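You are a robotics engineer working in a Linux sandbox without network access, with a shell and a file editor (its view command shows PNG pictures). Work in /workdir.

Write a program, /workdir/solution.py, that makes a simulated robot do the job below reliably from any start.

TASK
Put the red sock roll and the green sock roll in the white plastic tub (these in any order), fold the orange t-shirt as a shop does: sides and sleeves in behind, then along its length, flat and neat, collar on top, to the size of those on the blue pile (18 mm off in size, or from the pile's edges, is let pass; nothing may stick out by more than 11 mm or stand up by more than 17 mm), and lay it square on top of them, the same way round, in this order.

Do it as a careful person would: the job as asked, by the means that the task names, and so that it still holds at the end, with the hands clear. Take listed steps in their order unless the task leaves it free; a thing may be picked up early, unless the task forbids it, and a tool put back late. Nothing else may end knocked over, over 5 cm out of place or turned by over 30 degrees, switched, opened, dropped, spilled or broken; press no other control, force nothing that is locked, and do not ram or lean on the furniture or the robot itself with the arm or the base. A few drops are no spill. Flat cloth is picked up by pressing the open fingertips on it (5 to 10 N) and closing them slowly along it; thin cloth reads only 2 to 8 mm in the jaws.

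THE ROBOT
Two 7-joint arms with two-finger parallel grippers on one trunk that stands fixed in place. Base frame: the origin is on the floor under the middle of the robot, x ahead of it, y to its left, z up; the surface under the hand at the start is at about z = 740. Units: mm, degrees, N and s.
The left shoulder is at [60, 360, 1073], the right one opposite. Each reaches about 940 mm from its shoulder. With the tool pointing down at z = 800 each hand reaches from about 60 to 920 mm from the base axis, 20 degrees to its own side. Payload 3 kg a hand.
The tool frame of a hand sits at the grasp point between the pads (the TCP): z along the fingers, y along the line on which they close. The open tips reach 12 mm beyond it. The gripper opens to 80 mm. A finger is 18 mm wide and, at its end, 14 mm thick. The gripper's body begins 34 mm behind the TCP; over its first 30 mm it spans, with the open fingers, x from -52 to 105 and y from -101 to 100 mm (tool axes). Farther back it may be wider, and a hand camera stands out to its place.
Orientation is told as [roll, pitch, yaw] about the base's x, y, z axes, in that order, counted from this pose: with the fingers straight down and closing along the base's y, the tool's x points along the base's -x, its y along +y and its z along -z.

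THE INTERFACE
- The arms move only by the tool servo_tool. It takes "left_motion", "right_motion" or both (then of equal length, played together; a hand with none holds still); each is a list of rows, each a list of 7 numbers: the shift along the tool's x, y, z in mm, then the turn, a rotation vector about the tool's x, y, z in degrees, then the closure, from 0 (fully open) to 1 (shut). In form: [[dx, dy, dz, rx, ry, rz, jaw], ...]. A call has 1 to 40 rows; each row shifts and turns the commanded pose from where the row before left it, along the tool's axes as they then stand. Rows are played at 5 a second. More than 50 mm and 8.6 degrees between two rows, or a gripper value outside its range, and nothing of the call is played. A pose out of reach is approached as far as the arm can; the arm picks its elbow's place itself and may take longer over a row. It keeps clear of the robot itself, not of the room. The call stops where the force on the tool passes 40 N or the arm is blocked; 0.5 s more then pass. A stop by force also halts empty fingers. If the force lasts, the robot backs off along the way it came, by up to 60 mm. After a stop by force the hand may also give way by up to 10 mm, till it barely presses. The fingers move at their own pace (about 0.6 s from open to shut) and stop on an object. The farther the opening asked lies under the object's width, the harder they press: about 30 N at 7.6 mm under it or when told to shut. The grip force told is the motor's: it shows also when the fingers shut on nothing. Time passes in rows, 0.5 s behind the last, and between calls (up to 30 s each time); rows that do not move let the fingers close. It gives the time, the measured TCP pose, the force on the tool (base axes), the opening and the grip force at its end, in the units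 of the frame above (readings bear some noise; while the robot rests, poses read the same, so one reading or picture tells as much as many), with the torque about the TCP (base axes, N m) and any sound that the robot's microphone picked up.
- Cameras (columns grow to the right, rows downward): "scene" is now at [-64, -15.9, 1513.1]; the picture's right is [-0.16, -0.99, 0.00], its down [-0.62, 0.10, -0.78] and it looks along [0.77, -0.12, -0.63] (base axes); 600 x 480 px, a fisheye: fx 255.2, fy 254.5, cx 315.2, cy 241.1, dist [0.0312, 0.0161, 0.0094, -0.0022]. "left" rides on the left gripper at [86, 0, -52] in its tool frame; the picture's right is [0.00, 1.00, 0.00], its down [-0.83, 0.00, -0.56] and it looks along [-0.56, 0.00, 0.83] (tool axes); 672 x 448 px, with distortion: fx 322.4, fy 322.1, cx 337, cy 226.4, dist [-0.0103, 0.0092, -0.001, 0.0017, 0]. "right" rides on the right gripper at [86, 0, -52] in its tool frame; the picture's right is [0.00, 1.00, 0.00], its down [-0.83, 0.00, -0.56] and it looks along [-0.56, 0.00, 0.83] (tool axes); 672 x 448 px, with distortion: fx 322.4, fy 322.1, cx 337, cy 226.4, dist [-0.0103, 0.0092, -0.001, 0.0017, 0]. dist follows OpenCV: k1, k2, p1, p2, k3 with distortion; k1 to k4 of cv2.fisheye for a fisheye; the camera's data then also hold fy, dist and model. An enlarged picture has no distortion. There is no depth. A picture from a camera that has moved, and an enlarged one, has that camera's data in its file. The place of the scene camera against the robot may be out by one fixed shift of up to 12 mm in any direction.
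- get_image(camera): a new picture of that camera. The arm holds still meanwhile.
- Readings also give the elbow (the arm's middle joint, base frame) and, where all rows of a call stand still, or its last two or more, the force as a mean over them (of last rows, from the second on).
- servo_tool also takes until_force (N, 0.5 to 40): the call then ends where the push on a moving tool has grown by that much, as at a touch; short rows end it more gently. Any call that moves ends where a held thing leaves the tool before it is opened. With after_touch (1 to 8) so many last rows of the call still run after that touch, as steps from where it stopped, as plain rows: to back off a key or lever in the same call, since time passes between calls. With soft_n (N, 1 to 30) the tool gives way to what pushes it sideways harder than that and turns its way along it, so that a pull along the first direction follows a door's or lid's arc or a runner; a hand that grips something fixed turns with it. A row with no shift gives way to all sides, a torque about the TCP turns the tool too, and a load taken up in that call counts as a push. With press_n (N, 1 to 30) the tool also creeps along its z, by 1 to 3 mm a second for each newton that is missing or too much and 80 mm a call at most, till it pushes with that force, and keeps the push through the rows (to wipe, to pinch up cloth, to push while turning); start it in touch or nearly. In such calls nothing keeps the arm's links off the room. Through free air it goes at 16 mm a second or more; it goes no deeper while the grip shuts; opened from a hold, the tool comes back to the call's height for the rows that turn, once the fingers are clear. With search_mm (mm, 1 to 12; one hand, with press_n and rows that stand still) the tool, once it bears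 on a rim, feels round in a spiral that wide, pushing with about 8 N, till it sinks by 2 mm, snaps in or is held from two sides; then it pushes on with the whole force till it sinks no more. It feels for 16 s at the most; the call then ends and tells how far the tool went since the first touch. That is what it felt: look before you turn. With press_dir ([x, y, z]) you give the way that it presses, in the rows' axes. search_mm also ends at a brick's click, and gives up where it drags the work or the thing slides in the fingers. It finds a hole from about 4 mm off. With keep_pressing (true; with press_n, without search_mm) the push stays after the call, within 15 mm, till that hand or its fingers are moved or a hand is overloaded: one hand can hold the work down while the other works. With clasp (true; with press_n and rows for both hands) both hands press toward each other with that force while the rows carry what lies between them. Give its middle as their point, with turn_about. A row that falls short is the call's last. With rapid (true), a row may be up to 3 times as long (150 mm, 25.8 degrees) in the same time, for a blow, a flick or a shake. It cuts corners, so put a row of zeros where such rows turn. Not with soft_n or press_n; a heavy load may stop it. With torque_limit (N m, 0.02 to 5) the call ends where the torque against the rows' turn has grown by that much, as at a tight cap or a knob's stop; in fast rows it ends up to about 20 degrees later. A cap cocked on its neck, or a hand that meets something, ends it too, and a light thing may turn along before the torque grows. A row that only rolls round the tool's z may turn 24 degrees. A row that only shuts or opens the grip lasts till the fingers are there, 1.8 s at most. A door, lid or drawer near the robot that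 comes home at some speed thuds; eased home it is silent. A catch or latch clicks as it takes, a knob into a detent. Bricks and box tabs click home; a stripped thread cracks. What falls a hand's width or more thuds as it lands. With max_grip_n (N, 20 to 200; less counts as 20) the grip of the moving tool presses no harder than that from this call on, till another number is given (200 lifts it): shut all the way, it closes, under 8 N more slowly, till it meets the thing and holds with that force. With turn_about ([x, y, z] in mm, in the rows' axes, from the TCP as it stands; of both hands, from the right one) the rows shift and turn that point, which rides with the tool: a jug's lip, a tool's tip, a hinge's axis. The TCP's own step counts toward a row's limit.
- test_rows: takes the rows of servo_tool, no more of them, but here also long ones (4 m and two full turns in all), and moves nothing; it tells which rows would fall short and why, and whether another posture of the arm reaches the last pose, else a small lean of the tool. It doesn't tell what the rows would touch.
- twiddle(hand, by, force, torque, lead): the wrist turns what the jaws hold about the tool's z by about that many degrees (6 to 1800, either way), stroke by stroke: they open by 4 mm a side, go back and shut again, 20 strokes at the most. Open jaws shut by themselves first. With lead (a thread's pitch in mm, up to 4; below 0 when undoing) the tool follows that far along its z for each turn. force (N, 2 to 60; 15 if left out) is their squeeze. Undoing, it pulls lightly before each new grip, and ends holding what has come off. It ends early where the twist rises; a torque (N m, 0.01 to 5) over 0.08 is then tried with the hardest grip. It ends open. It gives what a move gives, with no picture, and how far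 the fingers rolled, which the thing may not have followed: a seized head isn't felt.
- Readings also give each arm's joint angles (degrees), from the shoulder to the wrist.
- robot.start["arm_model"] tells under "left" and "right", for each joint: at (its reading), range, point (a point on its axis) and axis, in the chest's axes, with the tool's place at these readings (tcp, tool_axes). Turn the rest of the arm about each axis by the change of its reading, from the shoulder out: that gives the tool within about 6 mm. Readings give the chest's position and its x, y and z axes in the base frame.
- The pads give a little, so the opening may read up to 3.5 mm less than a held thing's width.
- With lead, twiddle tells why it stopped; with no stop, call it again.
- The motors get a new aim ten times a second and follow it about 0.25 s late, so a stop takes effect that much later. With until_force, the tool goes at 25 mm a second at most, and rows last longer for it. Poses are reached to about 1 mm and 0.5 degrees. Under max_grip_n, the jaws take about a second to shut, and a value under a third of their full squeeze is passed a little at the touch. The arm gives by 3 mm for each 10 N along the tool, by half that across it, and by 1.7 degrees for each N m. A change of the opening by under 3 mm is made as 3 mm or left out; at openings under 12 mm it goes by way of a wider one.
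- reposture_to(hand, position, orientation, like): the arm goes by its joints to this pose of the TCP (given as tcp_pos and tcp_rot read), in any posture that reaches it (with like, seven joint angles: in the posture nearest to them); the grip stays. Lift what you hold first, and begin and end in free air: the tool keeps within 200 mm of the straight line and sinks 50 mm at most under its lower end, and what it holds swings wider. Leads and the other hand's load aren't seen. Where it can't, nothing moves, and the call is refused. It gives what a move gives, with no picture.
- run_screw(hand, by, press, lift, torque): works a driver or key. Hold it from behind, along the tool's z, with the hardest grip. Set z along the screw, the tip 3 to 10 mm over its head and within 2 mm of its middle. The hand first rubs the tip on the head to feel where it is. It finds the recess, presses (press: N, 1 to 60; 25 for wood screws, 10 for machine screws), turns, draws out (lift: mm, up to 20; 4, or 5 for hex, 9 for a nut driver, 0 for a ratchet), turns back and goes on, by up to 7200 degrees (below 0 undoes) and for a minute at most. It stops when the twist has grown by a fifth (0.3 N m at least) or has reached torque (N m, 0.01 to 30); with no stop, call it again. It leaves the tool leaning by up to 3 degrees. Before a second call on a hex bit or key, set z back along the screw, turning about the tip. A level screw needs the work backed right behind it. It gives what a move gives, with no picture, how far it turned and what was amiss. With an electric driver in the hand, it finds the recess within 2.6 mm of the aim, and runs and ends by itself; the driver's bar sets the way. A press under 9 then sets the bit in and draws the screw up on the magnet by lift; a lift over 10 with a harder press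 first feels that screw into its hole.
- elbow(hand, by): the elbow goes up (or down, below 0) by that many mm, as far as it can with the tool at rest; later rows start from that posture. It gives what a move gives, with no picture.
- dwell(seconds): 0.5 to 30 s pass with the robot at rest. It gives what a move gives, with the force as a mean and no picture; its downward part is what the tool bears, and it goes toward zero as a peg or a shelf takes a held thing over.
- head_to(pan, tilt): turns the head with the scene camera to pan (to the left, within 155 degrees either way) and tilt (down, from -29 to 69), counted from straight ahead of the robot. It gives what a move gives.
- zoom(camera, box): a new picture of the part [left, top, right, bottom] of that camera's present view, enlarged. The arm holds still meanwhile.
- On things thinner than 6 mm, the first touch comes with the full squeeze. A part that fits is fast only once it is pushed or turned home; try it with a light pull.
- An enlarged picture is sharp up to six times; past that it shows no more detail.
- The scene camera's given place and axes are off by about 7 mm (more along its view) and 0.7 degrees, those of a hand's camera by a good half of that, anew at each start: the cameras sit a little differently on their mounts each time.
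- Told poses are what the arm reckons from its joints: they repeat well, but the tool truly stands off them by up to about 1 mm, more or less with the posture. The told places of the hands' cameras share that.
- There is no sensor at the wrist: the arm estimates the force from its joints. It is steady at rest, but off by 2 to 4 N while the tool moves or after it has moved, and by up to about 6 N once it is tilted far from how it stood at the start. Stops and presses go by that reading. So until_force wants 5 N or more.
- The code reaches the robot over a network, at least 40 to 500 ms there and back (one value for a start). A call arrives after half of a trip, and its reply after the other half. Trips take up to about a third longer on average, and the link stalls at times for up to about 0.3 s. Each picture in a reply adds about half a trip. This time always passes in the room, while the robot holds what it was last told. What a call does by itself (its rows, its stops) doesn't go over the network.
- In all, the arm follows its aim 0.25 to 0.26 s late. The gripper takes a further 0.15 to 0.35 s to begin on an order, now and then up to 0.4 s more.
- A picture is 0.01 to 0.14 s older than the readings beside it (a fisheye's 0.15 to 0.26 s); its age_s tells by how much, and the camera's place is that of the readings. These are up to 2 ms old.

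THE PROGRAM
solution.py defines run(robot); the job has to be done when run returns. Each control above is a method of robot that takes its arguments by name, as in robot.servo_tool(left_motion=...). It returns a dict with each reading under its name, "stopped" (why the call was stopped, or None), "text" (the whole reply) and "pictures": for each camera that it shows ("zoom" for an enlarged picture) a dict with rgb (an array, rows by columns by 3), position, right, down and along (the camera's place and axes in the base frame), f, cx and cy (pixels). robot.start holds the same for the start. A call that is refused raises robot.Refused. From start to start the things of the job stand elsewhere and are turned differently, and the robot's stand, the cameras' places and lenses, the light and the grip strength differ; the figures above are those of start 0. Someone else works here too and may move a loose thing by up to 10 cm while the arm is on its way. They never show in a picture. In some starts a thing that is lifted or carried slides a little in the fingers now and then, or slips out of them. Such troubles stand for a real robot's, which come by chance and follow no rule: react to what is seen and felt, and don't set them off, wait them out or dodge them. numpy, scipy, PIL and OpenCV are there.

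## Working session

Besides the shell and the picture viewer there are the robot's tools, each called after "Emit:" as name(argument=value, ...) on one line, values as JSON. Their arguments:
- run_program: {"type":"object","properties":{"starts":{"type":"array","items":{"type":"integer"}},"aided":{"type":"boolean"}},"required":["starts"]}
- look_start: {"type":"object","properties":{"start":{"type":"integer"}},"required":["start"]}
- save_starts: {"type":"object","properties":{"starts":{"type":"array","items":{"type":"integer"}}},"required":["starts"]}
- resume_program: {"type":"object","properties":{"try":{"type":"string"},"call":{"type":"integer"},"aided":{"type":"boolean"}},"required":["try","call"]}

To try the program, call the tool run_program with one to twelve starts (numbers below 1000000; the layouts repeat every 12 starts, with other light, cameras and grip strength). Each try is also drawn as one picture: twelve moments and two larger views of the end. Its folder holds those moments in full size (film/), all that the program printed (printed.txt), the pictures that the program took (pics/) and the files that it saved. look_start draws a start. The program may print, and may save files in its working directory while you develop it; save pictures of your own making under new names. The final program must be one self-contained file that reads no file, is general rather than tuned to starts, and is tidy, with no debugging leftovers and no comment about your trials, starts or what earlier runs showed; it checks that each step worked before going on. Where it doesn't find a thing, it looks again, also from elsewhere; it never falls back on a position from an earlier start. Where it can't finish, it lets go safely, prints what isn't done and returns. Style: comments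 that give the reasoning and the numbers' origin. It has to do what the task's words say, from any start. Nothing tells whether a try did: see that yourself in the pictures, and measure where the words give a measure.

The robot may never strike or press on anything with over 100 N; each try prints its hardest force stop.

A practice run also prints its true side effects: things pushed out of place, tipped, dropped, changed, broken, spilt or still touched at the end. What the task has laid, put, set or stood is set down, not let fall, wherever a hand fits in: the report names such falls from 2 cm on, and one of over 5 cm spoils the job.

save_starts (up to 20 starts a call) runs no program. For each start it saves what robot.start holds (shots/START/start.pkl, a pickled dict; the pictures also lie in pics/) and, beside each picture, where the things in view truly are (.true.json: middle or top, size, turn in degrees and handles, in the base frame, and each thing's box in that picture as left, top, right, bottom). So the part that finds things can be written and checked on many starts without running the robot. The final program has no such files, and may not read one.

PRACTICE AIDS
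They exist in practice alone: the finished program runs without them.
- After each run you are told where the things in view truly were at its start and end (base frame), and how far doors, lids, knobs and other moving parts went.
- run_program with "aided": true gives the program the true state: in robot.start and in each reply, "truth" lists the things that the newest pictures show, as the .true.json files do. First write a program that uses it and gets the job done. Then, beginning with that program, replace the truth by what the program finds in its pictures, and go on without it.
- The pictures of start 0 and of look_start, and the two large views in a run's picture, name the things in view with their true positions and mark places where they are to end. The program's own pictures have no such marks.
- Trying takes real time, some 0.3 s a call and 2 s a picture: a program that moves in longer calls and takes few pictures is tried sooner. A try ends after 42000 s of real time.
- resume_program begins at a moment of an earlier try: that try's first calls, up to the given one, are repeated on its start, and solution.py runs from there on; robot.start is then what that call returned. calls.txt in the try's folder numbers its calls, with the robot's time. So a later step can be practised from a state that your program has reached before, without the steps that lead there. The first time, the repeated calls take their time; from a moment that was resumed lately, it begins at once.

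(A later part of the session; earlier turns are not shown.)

```bash
cd /workdir && ls && wc -l src/*.py && cat build.sh
```

```text
__pycache__
build.sh
colstat.py
dev.py
ed.py
fake.py
hm2.py
hmap.py
kin.py
layouts.py
mkstate.py
mont.py
packet.py
pics
pk.py
planview.py
pv9.py
runs
shots
show.py
sim
solution.py
src
src_v1
src_v2
src_v3
src_v4
src_v5
src_v6
src_v7
src_v8
stage.py
start0
t1.py
t_e.py
t_edges.py
t_face.py
t_face2.py
t_fail.py
t_fake7.py
t_find.py
t_fit.py
t_hang.py
t_probe.py
t_reach.py
t_sock.py
t_sock2.py
t_tub.py
t_wood.py
view
    76 src/a_head.py
   194 src/b_arms.py
   117 src/base0.py
   234 src/c_vision.py
   180 src/d_cell.py
   139 src/e_socks.py
   127 src/f_outline.py
   104 src/g_cloth.py
   196 src/h_open.py
   188 src/i_fold.py
    64 src/spy.py
     1 src/starts.py
     3 src/state.py
    16 src/x1.py
    49 src/x10.py
    47 src/x11.py
    23 src/x12.py
    37 src/x13.py
    29 src/x14.py
    50 src/x15.py
    19 src/x2.py
    36 src/x3.py
    58 src/x4.py
    32 src/x5.py
    43 src/x6.py
    45 src/x7.py
    47 src/x8.py
    74 src/x9.py
  2228 total
#!/bin/sh
# build.sh tail.py [more]  -> dev solution with logging
cd /workdir; cat src/[a-y]_*.py "$@" src/spy.py > solution.py; python3 -m py_compile solution.py
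```

```bash
cd /workdir && cat src/a_head.py src/b_arms.py src/c_vision.py
```

```text
"""Put two sock rolls in the tub, fold the orange t-shirt and lay it on the blue pile."""
import cv2
import numpy as np
from scipy.ndimage import binary_fill_holes, map_coordinates
from scipy.optimize import least_squares
from scipy.spatial.transform import Rotation

HANDS = ("left", "right")
OTHER = {"left": "right", "right": "left"}
SIDE = {"left": 1.0, "right": -1.0}           # sign of the arm's side along the base's y

TABLE = 740.0                                 # height of the top, from the robot's description
TIPS = 12.0                                   # the finger tips reach this far beyond the TCP
SHUT = 0.0                                    # jaw openings are given in mm throughout
OPEN = 80.0


class Trouble(Exception):
    """A step did not work and there is no safe way to go on with it."""


class Lost(Exception):
    """The shirt is out of reach for good."""


def unit(v):
    v = np.asarray(v, float)
    return v / (np.linalg.norm(v) + 1e-9)


def heading(degrees):
    return np.array([np.cos(np.radians(degrees)), np.sin(np.radians(degrees))])


def bearing(v):
    return float(np.degrees(np.arctan2(v[1], v[0])))


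def across(v):
    """The flat vector a quarter turn to the left of v."""
    return np.array([-v[1], v[0]], float)


def wrap(degrees, period=360.0):
    return (degrees + period / 2) % period - period / 2


class Box:
    """An upright box on the table: middle, bearing of its length, length, width, top height."""

    def __init__(self, middle, turn, length, width, top):
        self.middle, self.turn = np.asarray(middle, float), turn
        self.length, self.width, self.top = length, width, top

    def moved(self, middle, turn):
        return Box(middle, turn, self.length, self.width, self.top)

    def turned_like(self, turn):
        """The same box, with the side that points nearest to that bearing counted as its length."""
        quarters = round((turn - self.turn) / 90)
        sides = (self.width, self.length) if quarters % 2 else (self.length, self.width)
        return Box(self.middle, self.turn + 90 * quarters, *sides, self.top)

    def local(self, points):
        d = np.asarray(points, float)[..., :2] - self.middle
        return d @ heading(self.turn), d @ across(heading(self.turn))

    def gap(self, points):
        """Flat distance of points from the box, below zero inside it."""
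        a, b = self.local(points)
        a, b = np.abs(a) - self.length / 2, np.abs(b) - self.width / 2
        return np.hypot(np.maximum(a, 0), np.maximum(b, 0)) + np.minimum(np.maximum(a, b), 0)

    def corners(self):
        a, b = heading(self.turn) * self.length / 2, across(heading(self.turn)) * self.width / 2
        return self.middle + np.array([a + b, a - b, -a - b, -a + b])


# ---------------------------------------------------------------- arms
# A pose is [x, y, z, yaw, lean x, lean y, opening]. The place is that between the finger tips.
# The fingers point down, are turned by yaw about the vertical, and their tips are then swung by
# the lean (degrees) toward that flat direction. Unlike a rotation matrix this keeps count of
# which way round the wrist is wound. The camera is on the side opposite to heading(yaw).

DOWN = np.diag([-1.0, 1.0, -1.0])             # tool axes with the fingers down and yaw 0
ROW_SHIFT, ROW_TURN = 47.0, 8.3               # just under the limits of a row, 50 mm and 8.6 degrees
# From the arm model: the wrist centre lies 219 mm behind the tips and 88 mm to the side, and is
# 719 mm from the shoulder with the elbow straight. The margin keeps the elbow a little bent.
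WRIST_BACK, WRIST_ASIDE, WRIST_REACH = 219.0, 88.0, 706.0


def shoulder(hand):
    return np.array([60.0, 360.0 * SIDE[hand], 1073.0])


def pose(xy, z, yaw=0.0, opening=OPEN, lean=(0.0, 0.0)):
    return np.array([xy[0], xy[1], z, yaw, lean[0], lean[1], opening], float)


def changed(p, xy=None, z=None, yaw=None, opening=None, lean=None):
    """A copy of pose p with the named parts replaced."""
    return pose(p[:2] if xy is None else xy, p[2] if z is None else z, p[3] if yaw is None else yaw,
                p[6] if opening is None else opening, p[4:6] if lean is None else lean)


def swing(lean):
    return Rotation.from_rotvec([lean[1], -lean[0], 0.0], degrees=True).as_matrix()


def tool_axes(p):
    return swing(p[4:6]) @ Rotation.from_euler("z", p[3], degrees=True).as_matrix() @ DOWN


def tcp(p):
    return p[:3] - TIPS * tool_axes(p)[:, 2]


def drawn_back(p, distance):
    """Pose p, drawn back along its fingers."""
    return np.r_[p[:3] - distance * tool_axes(p)[:, 2], p[3:]]


def touching(p, level=TABLE):
    """Pose p at the height at which the lowest corner of its fingers, 18 by 14 mm, meets the level."""
    axes = tool_axes(p)
    return changed(p, z=level + 9 * abs(axes[2, 0]) + (p[6] / 2 + 14) * abs(axes[2, 1]))


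def wrist_distance(hand, p):
    along = tool_axes(p)[:, 2]
    out = p[:3] - WRIST_BACK * along - shoulder(hand)
    return np.linalg.norm(out - WRIST_ASIDE * unit(out - (out @ along) * along))


def reachable(hand, p, front=0.0):
    """Pose p, leaned away from the shoulder as the arm's length needs.

    It is raised if the gripper's body would then touch the table, which begins at x = front.
    """
    away = unit(p[:2] - shoulder(hand)[:2])
    for extra in range(71):
        q = changed(p, lean=p[4:6] + extra * away)
        if wrist_distance(hand, q) <= WRIST_REACH:
            body = body_points(q)
            return changed(q, z=q[2] + TABLE + 4 - body[body[:, 0] > front - 25, 2].min(initial=TABLE + 4))
    raise Trouble("the %s hand cannot reach %s" % (hand, np.round(p[:3])))


def yaw_fits(hand, xy, yaw):
    """The last joint turns 209 degrees one way and 119 the other, counted from the arm's plane."""
    turn = (yaw - bearing(np.asarray(xy) - shoulder(hand)[:2])) * SIDE[hand]
    return -197.0 < turn < 107.0


# The underside of the gripper's body and of its camera, in the tool's axes.
BODY = np.array([(x, y, -34.0) for x in (-34, 0, 34) for y in np.linspace(-101, 101, 9)]
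                + [(-52, y, -50.0) for y in (-40, 0, 40)]
                + [(x, y, -34.0) for x in (65, 85, 105) for y in (-25, 0, 25)])


def body_points(p):
    return tcp(p) + BODY @ tool_axes(p).T


def clearance(p, boxes):
    """Least distance of the hand, but for its tips, from the table and from the boxes on it."""
    fingers = [(x, s * (p[6] / 2 + d), z) for x in (-10, 10) for s in (-1, 1) for d, z in ((16, 0.0), (32, -22.0))]
    points = tcp(p) + np.vstack([BODY, fingers]) @ tool_axes(p).T
    least = points[:, 2].min() - TABLE
    for box in boxes:
        least = min(least, np.maximum(box.gap(points), points[:, 2] - box.top).min())
    return least


class Arms:
    """Moves both hands through poses given in the base frame."""

    def __init__(self, robot):
        self.robot = robot
        self.now = robot.start
        self.front = 0.0                      # x of the table's front edge, once it is known
        self.yaw = {h: 0.0 for h in HANDS}
        self.opening = {h: min(self.width(h), OPEN) for h in HANDS}

    def width(self, hand):
        return self.now[hand + "_width"]

    def force(self, hand):
        return np.array(self.now[hand + "_ft_force"], float)

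    def holds(self, hand):
        """Cloth reads 2 to 8 mm in shut jaws, empty ones read 0."""
        return self.opening[hand] == SHUT and self.width(hand) > 0.8

    def at(self, hand):
        """The measured pose, with the opening last asked for."""
        axes = Rotation.from_euler("xyz", self.now[hand + "_tcp_rot"], degrees=True).as_matrix() @ DOWN
        lean = unit(axes[:2, 2]) * np.degrees(np.arccos(np.clip(-axes[2, 2], -1, 1)))
        yaw = bearing((swing(lean).T @ axes @ DOWN)[:2, 0])
        yaw = self.yaw[hand] + wrap(yaw - self.yaw[hand])
        return np.array([*(self.now[hand + "_tcp_pos"] + TIPS * axes[:, 2]), yaw, *lean, self.opening[hand]])

    def _rows(self, hand, poses):
        rows, last = [], self.at(hand)
        for p in poses:
            axes = tool_axes(last)
            turn = Rotation.from_matrix(axes.T @ tool_axes(p)).as_rotvec(degrees=True)
            rows.append([float(v) for v in (*(axes.T @ (tcp(p) - tcp(last))), *turn, np.clip(1 - p[6] / OPEN, 0, 1))])
            last = p
        return rows

    def _leg(self, begin, end, rows, speed):
        """Equal steps for all hands from one set of poses to the next, each within a row's limits."""
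        for hand in begin:
            rows = max(rows, int(np.ceil(np.linalg.norm(end[hand][:3] - begin[hand][:3]) / speed)))
        while True:
            steps = {}
            for hand in begin:
                line = [begin[hand] + (end[hand] - begin[hand]) * k / rows for k in range(rows + 1)]
                steps[hand] = [line[0]] + [reachable(hand, p, self.front) for p in line[1:]]
            turn = max(np.degrees(Rotation.from_matrix(tool_axes(p).T @ tool_axes(q)).magnitude())
                       for s in steps.values() for p, q in zip(s, s[1:]))
            wound = max(abs(end[h][3] - begin[h][3]) / rows for h in begin)
            if max(turn, wound) <= ROW_TURN or rows > 60:
                return {hand: s[1:] for hand, s in steps.items()}
            rows += 1

    def go(self, *legs, **options):
        """Play legs, each {hand: pose} with an optional "speed" (mm a row) or least number of "rows".

        A hand that a leg does not name stays where it is. Returns False if a call was cut short.
        """
        hands = [h for h in HANDS if any(h in leg for leg in legs)]
        path = {h: [] for h in hands}
        last = {h: self.at(h) for h in hands}
        for leg in legs:
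            end = {h: leg.get(h, last[h]) for h in hands}
            steps = self._leg(last, end, leg.get("rows", 1), leg.get("speed", ROW_SHIFT))
            for hand in hands:
                path[hand] += steps[hand]
                last[hand] = steps[hand][-1]
        for k in range(0, len(path[hands[0]]), 40):
            part = {h: path[h][k:k + 40] for h in hands}
            self.now = self.robot.servo_tool(**{h + "_motion": self._rows(h, part[h]) for h in hands}, **options)
            off = {h: np.linalg.norm([tcp(p) - self.now[h + "_tcp_pos"] for p in part[h]], axis=1) for h in hands}
            cut = bool(self.now["stopped"]) or "out of reach" in self.now["text"]
            reached = int(np.argmin(sum(off.values()))) if cut else -1
            for hand in hands:
                self.yaw[hand], self.opening[hand] = part[hand][reached][3], round(part[hand][reached][6], 3)
            if cut:
                return False
        return True

    def must(self, *legs, **options):
        if not self.go(*legs, **options):
            raise Trouble("a move was cut short: %s" % (self.now["stopped"] or "out of reach"))

    def reposture(self, hand, p, like):
        """Take an empty hand through free air to pose p, in the posture nearest to those joint angles."""
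        angles = Rotation.from_matrix(tool_axes(p) @ DOWN).as_euler("xyz", degrees=True)
        try:
            self.now = self.robot.reposture_to(hand=hand, position=tcp(p).tolist(), orientation=angles.tolist(), like=like)
            self.yaw[hand] = p[3]
        except self.robot.Refused:
            self.must({hand: changed(p, opening=self.opening[hand])})

    def raise_elbows(self):
        """The elbows drift from move to move. At their highest they leave the most room between the arms."""
        for hand in HANDS:
            self.now = self.robot.elbow(hand=hand, by=200)


# ---------------------------------------------------------------- seeing
# Pictures are redrawn as plans: views from straight above of a level plane, GRID mm to a pixel,
# with the far side up and the robot's left on the left.

GRID = 1.5
PLAN_X = 1270.0 - GRID * np.arange(560)
PLAN_Y = 750.0 - GRID * np.arange(1060)


def project(picture, points):
    """Column and row at which points of the base frame appear in a picture."""
    d = np.asarray(points, float) - picture["position"]
    depth = np.maximum(d @ picture["along"], 1e-6)
    x, y = d @ picture["right"] / depth, d @ picture["down"] / depth
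    if picture.get("model") == "fisheye":
        r = np.hypot(x, y) + 1e-9
        t, k = np.arctan(r), picture["dist"]
        s = t * (1 + k[0] * t ** 2 + k[1] * t ** 4 + k[2] * t ** 6 + k[3] * t ** 8) / r
        x, y = x * s, y * s
    elif "dist" in picture:
        k1, k2, p1, p2, k3 = picture["dist"]
        r2 = np.minimum(x * x + y * y, 4.0)
        s = 1 + k1 * r2 + k2 * r2 ** 2 + k3 * r2 ** 3
        x, y = (x * s + 2 * p1 * x * y + p2 * (r2 + 2 * x * x), y * s + p1 * (r2 + 2 * y * y) + 2 * p2 * x * y)
    return picture["cx"] + picture["f"] * x, picture["cy"] + picture.get("fy", picture["f"]) * y


def to_base(rows, columns):
    return np.stack([PLAN_X[0] - GRID * np.asarray(rows), PLAN_Y[0] - GRID * np.asarray(columns)], -1)


def to_plan(points):
    """Column and row in a plan of flat points."""
    points = np.asarray(points, float)
    return np.stack([(PLAN_Y[0] - points[..., 1]) / GRID, (PLAN_X[0] - points[..., 0]) / GRID], -1)


def plan(picture, z, layer):
    """A layer (an array the size of the picture) redrawn on the level plane at height z."""
    grid = np.stack(np.broadcast_arrays(PLAN_X[:, None], PLAN_Y[None, :], z), -1).astype(np.float32)
    u, v = project(picture, grid)
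    return cv2.remap(layer, u.astype(np.float32), v.astype(np.float32), cv2.INTER_LINEAR)


def unhidden(picture):
    """Pixels of a hand camera that its own open fingers, low on both sides, cannot cover."""
    v, u = np.indices(picture["rgb"].shape[:2])
    down, aside = (v - picture["cy"]) / picture["f"], np.abs(u - picture["cx"]) / picture["f"]
    return (down < 0.245) | (aside < 0.32) | (aside > 0.4 + down)


def tints(picture):
    """Log red/green, log blue/green and log brightness, each less that of the wooden top.

    Ratios do not change in a shadow, and taking the wood's off removes the camera's colour cast.
    """
    logs = np.log(cv2.GaussianBlur(picture["rgb"], (0, 0), 0.7).astype(np.float32) + 3)
    t = np.dstack([logs[..., 0] - logs[..., 1], logs[..., 2] - logs[..., 1], logs[..., 1]])
    # The wood is sought among the pixels that show the plane of the top within the arms' reach.
    # Under all casts its ratios lie near 0.22 and -0.33, so the search starts there.
    u, v = project(picture, np.mgrid[560:1100:6, -450:350:6, TABLE:TABLE + 1].reshape(3, -1).T)
    seen = (u >= 0) & (u < t.shape[1]) & (v >= 0) & (v < t.shape[0])
    some, wood = t[v[seen].astype(int), u[seen].astype(int)], np.array([0.22, -0.33, 4.8])
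    for spread in (0.13, 0.09, 0.06):
        near = (np.abs(some[:, :2] - wood[:2]).max(1) < spread) & (some[:, 2] > 4.0)
        if near.sum() > 50:
            wood = np.median(some[near], axis=0)
    return t - wood.astype(np.float32)


def coloured(picture, colour):
    """Mask of a colour. The bounds lie about half way between its tints and the wood's (0, 0)."""
    red, blue, light = np.moveaxis(tints(picture), -1, 0)
    if colour == "orange":                    # tints about (0.16, -0.41)
        mask = (red - blue > 0.27) & (blue < -0.14) & (red > -0.02) & (red < 0.45) & (light > -2.0)
    elif colour == "red":                     # (0.73, 0.23)
        mask = (red > 0.42) & (light > -1.8)
    elif colour == "green":                   # (-0.66, -0.15)
        mask = (red < -0.3) & (blue < 0.12) & (red + blue < -0.35) & (light > -1.8)
    elif colour == "blue":                    # (-0.48, 0.6), against grey as well
        mask = (blue - red > 0.72) & (blue > 0.35)
    elif colour == "wood":
        mask = (np.abs(red) < 0.13) & (np.abs(blue) < 0.14) & (light > -1.0)
    else:                                     # white or grey, (-0.2, 0.25)
        mask = (blue - red > 0.2) & (blue - red < 0.72) & (blue > 0.08) & (light > -1.6)
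    return mask.astype(np.float32)


def patches(mask, least):
    """The connected patches of a plan mask with at least that area (mm2), largest first."""
    count, labels, stats, _ = cv2.connectedComponentsWithStats(mask.astype(np.uint8), connectivity=4)
    order = sorted(range(1, count), key=lambda k: -stats[k, cv2.CC_STAT_AREA])
    return [labels == k for k in order if stats[k, cv2.CC_STAT_AREA] * GRID ** 2 >= least]


def points_of(mask):
    return to_base(*np.nonzero(mask))


def opened(mask, size):
    disc = cv2.getStructuringElement(cv2.MORPH_ELLIPSE, (size, size))
    return cv2.morphologyEx(mask.astype(np.uint8), cv2.MORPH_OPEN, disc) > 0


def box_round(points, top):
    middle, (a, b), turn = cv2.minAreaRect(points.astype(np.float32))
    return Box(middle, wrap(turn if a >= b else turn + 90, 180), max(a, b) + GRID, min(a, b) + GRID, top)


# Colour, the lowest and highest level of its outline, its top, its rough length and width, and by
# what share these may be off. A roll is oval, so its width depends on how it lies.
THINGS = {
    "red sock roll": ("red", 754.0, 770.0, 785.0, 66.0, 42.0, 0.4),
    "green sock roll": ("green", 754.0, 770.0, 785.0, 66.0, 42.0, 0.4),
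    "tub": ("grey", 750.0, 785.0, 785.0, 182.0, 129.0, 0.25),
    "basket": ("grey", 750.0, 800.0, 800.0, 310.0, 234.0, 0.15),
    "pile": ("blue", 750.0, 776.0, 781.0, 226.0, 205.0, 0.25),
    "full pile": ("blue", 750.0, 790.0, 781.0, 240.0, 214.0, 0.45),
}
# What lies in or on a thing belongs to its footprint.
CONTENTS = {"basket": ("orange",), "tub": ("red", "green"), "full pile": ("orange",)}


def find_box(picture, name, left_edge=np.inf):
    """The footprint of a thing that is wholly in view, or None.

    Redrawn at its top's height, a thing's sides smear toward the camera; redrawn at its foot's,
    away from it. What both plans share is the footprint. Past the table's left edge lies the room,
    which is as grey as the basket.
    """
    colour, low, high, top, length, width, leeway = THINGS[name]
    mask, clear = coloured(picture, colour), unhidden(picture).astype(np.float32)
    for content in CONTENTS.get(name, ()):
        mask = np.maximum(mask, cv2.dilate(coloured(picture, content), np.ones((5, 5))))
    shared = (plan(picture, low, mask * clear) > 0.5) & (plan(picture, high, mask * clear) > 0.5) & (PLAN_Y < left_edge)
    unseen = np.minimum(plan(picture, low, clear), plan(picture, high, clear)) < 0.5
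    unseen = cv2.dilate(unseen.astype(np.uint8), np.ones((5, 5))) > 0
    for patch in patches(opened(binary_fill_holes(shared), 19 if name == "basket" else 3), 0.45 * length * width):
        box = box_round(points_of(patch), top)
        # A thing that touches the edge of the view may be cut off, so its size must fit closely.
        allowed = 0.06 if (patch & unseen).any() else leeway
        if max(abs(box.length / length - 1), abs(box.width / width - 1)) < allowed:
            return box
    return None


def table_edges(picture):
    """The front, left and right edge of the top, as far as the picture shows it."""
    top = points_of(patches(opened(plan(picture, TABLE, coloured(picture, "wood")) > 0.5, 7), 0.0)[0])
    return np.percentile(top[:, 0], 0.3) - GRID, np.percentile(top[:, 1], 99.85) + GRID, np.percentile(top[:, 1], 0.15) - GRID


def remounted(picture, error):
    """The picture's camera data corrected by a mount error (shift in mm, turn in degrees; tool axes)."""
    tool = picture["tool"]
    turn = tool @ Rotation.from_rotvec(error[3:], degrees=True).as_matrix() @ tool.T
    return dict(picture, position=picture["position"] + tool @ error[:3],
                **{axis: turn @ picture[axis] for axis in ("right", "down", "along")})


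def wood_grain(picture):
    """The grain of the bare top in the plan, and where it can be trusted."""
    t = tints(picture)
    bare = (np.abs(t[..., :2]).max(-1) < 0.16) & unhidden(picture)
    bare = cv2.morphologyEx(bare.astype(np.uint8), cv2.MORPH_CLOSE, np.ones((3, 3)))
    light = plan(picture, TABLE, np.ascontiguousarray(t[..., 2]))
    trusted = cv2.erode((plan(picture, TABLE, bare.astype(np.float32)) > 0.9).astype(np.uint8), np.ones((13, 13)))
    return (cv2.GaussianBlur(light, (0, 0), 0.8) - cv2.GaussianBlur(light, (0, 0), 4.0)) * trusted, trusted


def grain_matches(first, second, half=22, search=18):
    """Pairs of flat points that show the same spot of grain in two plans, with how sharply they fit."""
    (grain, trusted), (other, also) = first, second
    share = cv2.blur((trusted & also).astype(np.float32), (2 * half + 1, 2 * half + 1))
    edge, pairs = half + search, []
    for i in range(edge, share.shape[0] - edge, half):
        for j in range(edge, share.shape[1] - edge, half):
            if share[i, j] < 0.9:
                continue
            score = cv2.matchTemplate(other[i - edge:i + edge + 1, j - edge:j + edge + 1],
                                      grain[i - half:i + half + 1, j - half:j + half + 1], cv2.TM_CCORR_NORMED)
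            r, c = np.unravel_index(np.argmax(score), score.shape)
            if score[r, c] < 0.4 or min(r, c) == 0 or max(r, c) == 2 * search:
                continue
            # A parabola through the peak gives its place between pixels and its sharpness.
            before, after = np.array([score[r - 1, c], score[r, c - 1]]), np.array([score[r + 1, c], score[r, c + 1]])
            bend = 2 * score[r, c] - before - after + 1e-6
            shift = np.array([r, c]) - search + (after - before) / (2 * bend)
            pairs.append((to_base(i, j), to_base(i + shift[0], j + shift[1]), np.sqrt(bend)))
    return pairs


def mount_errors(pictures):
    """Each hand camera's error on its mount, from views of the top with the wrists turned differently.

    The told places are off by about 4 mm and 0.4 degrees, which is over 10 mm on the table. The
    true mounts are those with which all views put each spot of grain in the same place.
    """
    part = {"left": slice(0, 6), "right": slice(6, 12)}
    likely = np.tile([4.0] * 3 + [0.4] * 3, 2)
    errors = np.zeros(12)
    for search in (18, 5):
        views = [remounted(p, errors[part[p["hand"]]]) for p in pictures]
        grains = [wood_grain(v) for v in views]
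        links = []
        for a in range(len(views)):
            for b in range(a):
                pairs = grain_matches(grains[a], grains[b], search=search)
                if pairs:
                    here, there, weight = map(np.array, zip(*pairs))
                    rays = [(np.c_[flat, np.full(len(flat), TABLE)] - views[k]["position"]) @ camera_axes(views[k])
                            for k, flat in ((a, here), (b, there))]
                    links.append((a, b, *rays, weight))
        if not links:
            break

        def misfit(trial):
            cameras = [remounted(p, trial[part[p["hand"]]]) for p in pictures]
            rest = [(on_table(cameras[a], ra) - on_table(cameras[b], rb)) * w * 3 for a, b, ra, rb, w in links]
            return np.concatenate([r.ravel() for r in rest] + [trial / likely])

        errors = least_squares(misfit, errors, loss="cauchy" if search < 10 else "soft_l1", x_scale=likely).x
    return {hand: errors[part[hand]] for hand in HANDS}


def camera_axes(picture):
    return np.stack([picture["right"], picture["down"], picture["along"]], 1)


def on_table(picture, rays):
    rays = rays @ camera_axes(picture).T
    return picture["position"][:2] + rays[:, :2] * ((TABLE - picture["position"][2]) / rays[:, 2:])
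```

```bash
cd /workdir && cat src/d_cell.py src/e_socks.py
```

```text
# ---------------------------------------------------------------- the work place

BASKET_RISE = 0.0
CLEAR = TABLE + 115                           # tips at this height pass over all that is on the table


class Cell:
    """The robot at its table: its arms, its corrected cameras and what it has found there."""

    def __init__(self, robot):
        self.robot = robot
        self.arms = Arms(robot)
        self.errors = {h: np.zeros(6) for h in HANDS}
        self.boxes = {}                       # where the things are now
        self.home = {}                        # where those were that have been pushed aside
        self.front = None                     # x of the table's front edge
        self.left_edge = np.inf               # y of its left edge
        self.right_edge = -np.inf             # and of its right one
        self.lane = None                      # y of the middle of the shirt when it lies open
        self.hem = None                       # and of its hem

    def picture(self, hand):
        raw = self.robot.get_image(camera=hand)["pictures"][hand]
        return remounted(dict(raw, hand=hand, tool=tool_axes(self.arms.at(hand))), self.errors[hand])

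    def parked(self, hand):
        """High on the hand's own side, out of the other's way."""
        return pose((500.0, 540.0 * SIDE[hand]), TABLE + 290)

    def viewpoint(self, hand, y, lean=-10.0):
        """Leaned back a little at this height, the camera sees from the table's front edge to x = 930."""
        y = np.clip(y * SIDE[hand], -100.0, 540.0) * SIDE[hand]
        return pose((670.0, y), TABLE + 363, lean=(lean, 0.0))

    def travel(self, **goals):
        """Take empty hands to poses in free air, rising first where they are low."""
        here = {h: self.arms.at(h) for h in goals}
        low = {h: changed(p, z=CLEAR) for h, p in here.items() if p[2] < CLEAR - 5}
        self.arms.must(*([low] if low else []), goals)

    def rest(self):
        """Part the empty hands, each toward its own side, and park them with their wrists unwound."""
        self.arms.go({h: changed(p, z=max(p[2], CLEAR)) for h in HANDS for p in [self.arms.at(h)]},
                     {h: changed(p, xy=(p[0], np.clip(p[1] + 130 * SIDE[h], -540, 540)), z=max(p[2], CLEAR + 50))
                      for h in HANDS for p in [self.arms.at(h)]})
        for hand in HANDS:
            self.arms.reposture(hand, self.parked(hand), [0, -5, 0, 135, 0, 50, 0])

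    def view(self, hand, y, lean=-10.0):
        goals, other = {hand: self.viewpoint(hand, y, lean)}, OTHER[hand]
        if abs(self.arms.at(other)[1] - goals[hand][1]) < 330 and not self.arms.holds(other):
            goals[other] = self.parked(other)
        self.travel(**goals)
        return self.picture(hand)

    def find(self, name, hand, picture=None):
        """Look for a thing: in the picture at hand, where it was last seen, then along the table."""
        box = find_box(picture, name, self.left_edge) if picture else None
        places = [(hand, self.boxes[name].middle[1])] if name in self.boxes else []
        places += [(h, y * SIDE[h]) for h in (hand, OTHER[hand]) for y in (330.0, 130.0, 530.0)]
        for h, y in places:
            # The middle of the view lies at x = 770 with the hand upright, and 6.4 mm farther for each degree of lean.
            x = self.boxes[name].middle[0] if name in self.boxes else 860.0 if name == "tub" else 720.0
            first = np.clip((x - 770) / 6.4, -26.0, 14.0)
            for lean in (first, first + (12 if first > 0 else -10)):
                box = box or find_box(self.view(h, y, lean), name, self.left_edge)
        if box is None:
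            raise Trouble("the %s was not found" % name)
        if "pile" in name and name in self.boxes:     # its outline does not tell its collar from its sides
            box = box.turned_like(self.boxes[name].turn)
        self.boxes[name] = box
        return box

    def survey(self):
        """Calibrate both hand cameras on the bare middle of the table, then find its edges and the things."""
        pictures = []
        for hand in HANDS:
            side = SIDE[hand]
            for goal in (pose((640.0, 130.0 * side), TABLE + 358, 0.0, lean=(-10.0, 0.0)),
                         pose((660.0, 60.0 * side), TABLE + 218, -90.0 * side),
                         pose((705.0, 40.0 * side), TABLE + 248, -180.0 * side, lean=(25.0, 0.0))):
                self.arms.must({hand: goal, OTHER[hand]: self.parked(OTHER[hand])})
                pictures.append(self.picture(hand))
        self.errors = mount_errors(pictures)
        self.front = self.arms.front = table_edges(remounted(pictures[0], self.errors["left"]))[0]
        self.travel(**{h: self.viewpoint(h, 350.0 * SIDE[h], -6.0) for h in HANDS})
        picture = self.picture("left")
        self.left_edge = table_edges(picture)[1]
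        self.find("basket", "left", picture)
        picture = self.picture("right")
        self.right_edge = table_edges(picture)[2]
        self.find("pile", "right", picture)

    def obstacles(self):
        return [self.boxes[name] for name in ("basket", "pile", "tub") if name in self.boxes]

    def push(self, name, hand, contact, places):
        """Bring the hand against a thing, move that through these places and look where it is.

        contact(box, play) is the hand's pose against the box, or that many mm short of it. Both
        open fingers bear on the thing, 94 mm apart, so that it takes the hand's turn as well.
        """
        box = self.boxes[name]
        self.home.setdefault(name.split()[-1], box)
        start = contact(box, 18.0)
        self.travel(**{hand: changed(start, z=CLEAR)})
        if self.arms.go({hand: changed(start, z=box.top + 32), "speed": 30}, {hand: start, "speed": 14}):
            legs = [{hand: contact(place, 0.0), "speed": 22} for place in places]
            # A light thing judders as it slides, which can trip the force stop on the way.
            if not self.arms.go({hand: contact(box, 0.0), "speed": 9}, *legs) and len(legs) == 1:
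                self.arms.go(*legs)
            here = self.arms.at(hand)
            self.arms.go({hand: changed(here, xy=here[:2] + (contact(places[-1], 12.0) - contact(places[-1], 0.0))[:2])})
            self.boxes[name] = places[-1]
        return self.find(name, hand)

    def move_basket(self, goal, within):
        """Push the empty basket away by its near wall, or draw it back by the inside of that wall."""
        def contact(box, play):
            # Half a finger is 9 mm. The tips reach 22 mm below the rim, so the body stays above it.
            beyond = -7 - play if way[0] > 0 else 20 + play
            return pose(box.middle + (beyond - box.length / 2) * heading(box.turn), box.top - 22 + BASKET_RISE * (1 if box is goal else -1), box.turn)

        for _ in range(3):
            way = goal.middle - self.boxes["basket"].middle
            if np.linalg.norm(way) > within:
                self.push("basket", "left", contact, [goal])

    def push_pile(self, name, face, aside, places):
        """Push the pile by its lower shirt, which carries what lies on it.

        The face is counted in quarter turns from the fold's, and the hand bears on it that far aside.
        """
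        # The folded shirts narrow toward the fold, so their sides slant by about 4 degrees.
        slant = (0, 86, 180, -86)[face % 4]
        # The lean keeps all but the tips off the upper layers. The wrist cannot wind so far that
        # the camera is always on the outside, and over the pile it needs more lean.
        flip, lean = (0, 15.0) if min(wrap(p.turn + slant) for p in places) > -45 else (180, 22.0)

        def contact(box, play):
            inward = wrap(box.turn + slant)
            xy = box.middle - ((112 if face % 2 else 124) + play) * heading(inward) + aside * across(heading(inward))
            return pose(xy, TABLE + 11, inward + flip, OPEN, lean * heading(inward))

        return self.push(name, "right", contact, places)

    def turn_pile(self, name, turn, side):
        """Turn the pile by pushing it in arcs along the table, to the left (side 1) or right (-1).

        It follows an arc of 210 mm radius if the hand bears 40 mm off its middle. Half way the next
        face takes over. A quarter turn takes it 300 mm along, and 35 mm toward the robot on the way left.
        """
        for _ in range(4):
            box = self.boxes[name]
            if abs(turn - box.turn) < 12:
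                return
            sense = np.sign(turn - box.turn)
            face = round((90 * side - box.turn - 15 * sense) / 90)
            inward = box.turn + 90 * face
            step = sense * min(abs(turn - box.turn), 50 + 4 * side + sense * (90 * side - inward))
            centre = box.middle + sense * 210 * across(heading(inward))
            self.push_pile(name, face, -sense * 40, [box.moved(centre - sense * 210 * across(heading(inward + t)), box.turn + t)
                                                     for t in np.linspace(0, step, 5)[1:]])

    def slide_pile(self, name, goal, within):
        """Push the pile until it is seen within that many mm of the box goal, and half as many degrees."""
        for _ in range(4):
            box = self.boxes[name]
            way = goal.middle - box.middle
            if np.linalg.norm(way) < within and abs(goal.turn - box.turn) < within / 2:
                return
            # The far face is out of reach.
            face = max((k for k in range(4) if heading(box.turn + 90 * k)[0] > -0.7), key=lambda k: way @ heading(box.turn + 90 * k))
            inward = heading(goal.turn + 90 * face)
            # It takes a run to steer the pile or to turn it. What is too much is pushed back next.
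            run = max(1.5 * abs(way @ across(inward)), 2.5 * abs(goal.turn - box.turn))
            extra = max(0.0, run - way @ inward) if abs(inward[1]) > 0.7 else 0.0
            self.push_pile(name, face, 0.0, [goal.moved(goal.middle + extra * inward, goal.turn)])


# ---------------------------------------------------------------- socks
# The tub stands at the end of the arm's reach. The hand gets there only leaning outward, and it
# can lean only with its camera on the far side. So a roll is taken across its width with that
# lean, turned to point away from the robot and set down in one half of the tub.

SOCKS = ("red sock roll", "green sock roll")
SOCK_SLOT = 35.0                              # half a roll and some play from the tub's middle
SOCK_FREE = 60.0                              # a roll is 53 mm wide when the jaws stop squeezing it
SOCK_OFFSET = 6.0                             # gripped this far toward its near end, for reach
SOCK_LEAN = 26.0


def over_tub(cell, hand, opening):
    """Look down into the tub from above its near side, and note where it stands now.

    A held roll hides the lower half of the picture. What is left spans 210 mm of the table, so
    a tub that was moved may take a second look from farther out or in.
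    """
    tub = cell.boxes["tub"]
    out = unit(tub.middle - shoulder(hand)[:2])
    for short in (120.0, 60.0, 180.0, 230.0):
        cell.travel(**{hand: pose(tub.middle - short * out, TABLE + 310, bearing(out) - 180 * SIDE[hand], opening, 25 * out)})
        picture = cell.picture(hand)
        seen = find_box(picture, "tub")
        if seen:
            cell.boxes["tub"] = seen
            return picture
    raise Trouble("the tub is out of sight")


def socks_in_tub(cell, picture):
    """The middles of the rolls that lie in the tub."""
    inside = {}
    for name in SOCKS:
        points = points_of(opened(plan(picture, TABLE + 30, coloured(picture, THINGS[name][0])) > 0.5, 3))
        # A wall or the other roll may hide much of a roll, whose outline has 3000 mm2.
        if len(points) * GRID ** 2 > 500 and cell.boxes["tub"].gap(np.median(points, axis=0)) < -8:
            inside[name] = np.median(points, axis=0)
    return inside


def sock_grip(cell, hand, sock, others):
    """The best grip on a roll, and whether it is across its width. Where that has no room, it is by its ends."""
    pile = cell.boxes["pile"]
    level = pile.top if pile.gap(sock.middle) < 0 else TABLE
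    options = []
    for crosswise, opening, cost in ((True, 76.0, 0.0), (True, 64.0, 4.0), (False, OPEN, 25.0)):
        # The camera goes to the side that needs the least winding of the wrist.
        yaw = -100 * SIDE[hand] + wrap(sock.turn + 90 * (not crosswise) + 100 * SIDE[hand], 180)
        for lean in np.arange(SOCK_LEAN, -1.0, -2.0):
            p = reachable(hand, pose(sock.middle + crosswise * SOCK_OFFSET * heading(yaw), level + 15, yaw, opening, -lean * heading(yaw)))
            p[2] = max(p[2], touching(p, level)[2] + 3)
            # A cant lifts one finger off the roll's middle. The lean is wanted in the tub.
            cant, room = abs(p[4:6] @ across(heading(yaw))), clearance(p, cell.obstacles() + others)
            options.append((cost + 1.5 * cant + 0.4 * (SOCK_LEAN - lean) + 6 * max(0.0, 5 - room), len(options), p, crosswise))
    return min(options)[2:]


def move_sock_aside(cell, hand, others):
    """Set the held roll down where there is room all round it, well within reach and lying along the table."""
    arms, here = cell.arms, cell.arms.at(hand)
    spots = [np.array([cell.front + x, here[1] + y]) for x in (90.0, 160.0) for y in (0.0, -100.0, 100.0, 200.0)]
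    spot = max(spots, key=lambda s: min(90.0, *(box.gap(s) for box in cell.obstacles() + others)))
    down = pose(spot, TABLE + 16, 180 * round(here[3] / 180), SHUT)
    arms.must({hand: changed(down, z=CLEAR)}, {hand: changed(down, z=down[2] + 25), "speed": 25})
    arms.go({hand: down, "speed": 8}, until_force=7)
    arms.go({hand: changed(arms.at(hand), opening=OPEN)})
    return spot


def take_sock(cell, hand, name):
    """Take a roll across its width. False if the hand ends empty."""
    arms = cell.arms
    sock = cell.find(name, hand)
    for _ in range(5):
        yaw = -100 * SIDE[hand] + wrap(sock.turn + 100 * SIDE[hand], 180)
        cell.travel(**{hand: pose(sock.middle + 50 * heading(yaw), TABLE + 125, yaw, OPEN, -12 * heading(yaw))})
        # A last look from close by, in case the roll was moved while the arm was on its way.
        picture = cell.picture(hand)
        again = find_box(picture, name)
        if again is None or np.linalg.norm(again.middle - sock.middle) > 8 or abs(wrap(again.turn - sock.turn, 180)) > 12:
            sock = cell.boxes[name] = again or cell.find(name, hand)
            continue
        other = coloured(picture, THINGS[SOCKS[name == SOCKS[0]]][0]) * unhidden(picture)
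        others = [box_round(points_of(patch), again.top) for patch in patches(opened(plan(picture, TABLE + 22, other) > 0.5, 3), 400.0)]
        grip, crosswise = sock_grip(cell, hand, again, others)
        note("sock", again, *others, grip, crosswise)
        arms.must({hand: changed(grip, z=grip[2] + 50)})
        arms.go({hand: grip, "speed": 10}, until_force=10)
        if arms.at(hand)[2] < grip[2] + 8:
            arms.go({hand: changed(arms.at(hand), opening=SHUT)})
        arms.go({hand: changed(arms.at(hand), z=grip[2] + 100), "speed": 30})
        if not arms.holds(hand) or crosswise:
            return arms.holds(hand)
        cell.boxes[name] = again.moved(move_sock_aside(cell, hand, others), 90.0)
        sock = cell.find(name, hand)
    return False


def set_sock_down(cell, hand, taken):
    """Set the held roll in the half of the tub that is free. Returns without it if it was lost."""
    arms = cell.arms
    over_tub(cell, hand, SHUT)
    tub = cell.boxes["tub"]
    along = heading(tub.turn)
    out = across(along) * np.sign(across(along) @ (tub.middle - shoulder(hand)[:2]))
    slots = [tub.middle + s * SOCK_SLOT * along for s in (-1, 1)]
    slot = max(slots, key=lambda s: min([np.linalg.norm(s - t) for t in taken] or [np.linalg.norm(s - shoulder(hand)[:2])]))
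    # The tub is 119 mm wide inside and the roll 64 mm long, so the roll may lie 12 mm short of the middle.
    spot = pose(slot - (12 + SOCK_OFFSET) * out, TABLE + 19, arms.at(hand)[3], SHUT, SOCK_LEAN * out)
    spot[3] += wrap(bearing(-out) - spot[3])
    # With more lean the gripper's body comes down to the rim, and the roll is let go some mm higher.
    spot[2] += max(0.0, tub.top + 2 - body_points(reachable(hand, spot))[:, 2].min())
    arms.must({hand: changed(spot, z=TABLE + 100)}, {hand: changed(spot, z=TABLE + 68), "speed": 20})
    if arms.holds(hand):
        arms.go({hand: spot, "speed": 8}, until_force=7)
        arms.go({hand: changed(arms.at(hand), opening=SOCK_FREE)})
    arms.must({hand: changed(arms.at(hand), z=CLEAR), "speed": 25})


def put_socks_away(cell, hand="right"):
    cell.find("tub", hand)
    inside = {}
    for attempt in range(8):
        left_out = [name for name in SOCKS if name not in inside]
        if not left_out:
            return
        name = left_out[attempt % len(left_out)]
        try:
            if take_sock(cell, hand, name):
                set_sock_down(cell, hand, list(inside.values()))
        except Trouble as trouble:
            print("socks:", trouble)
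        if cell.arms.holds(hand):
            raise Trouble("no way to set the %s down" % name)
        inside = socks_in_tub(cell, over_tub(cell, hand, OPEN))
    raise Trouble("the sock rolls are not both in the tub")
```

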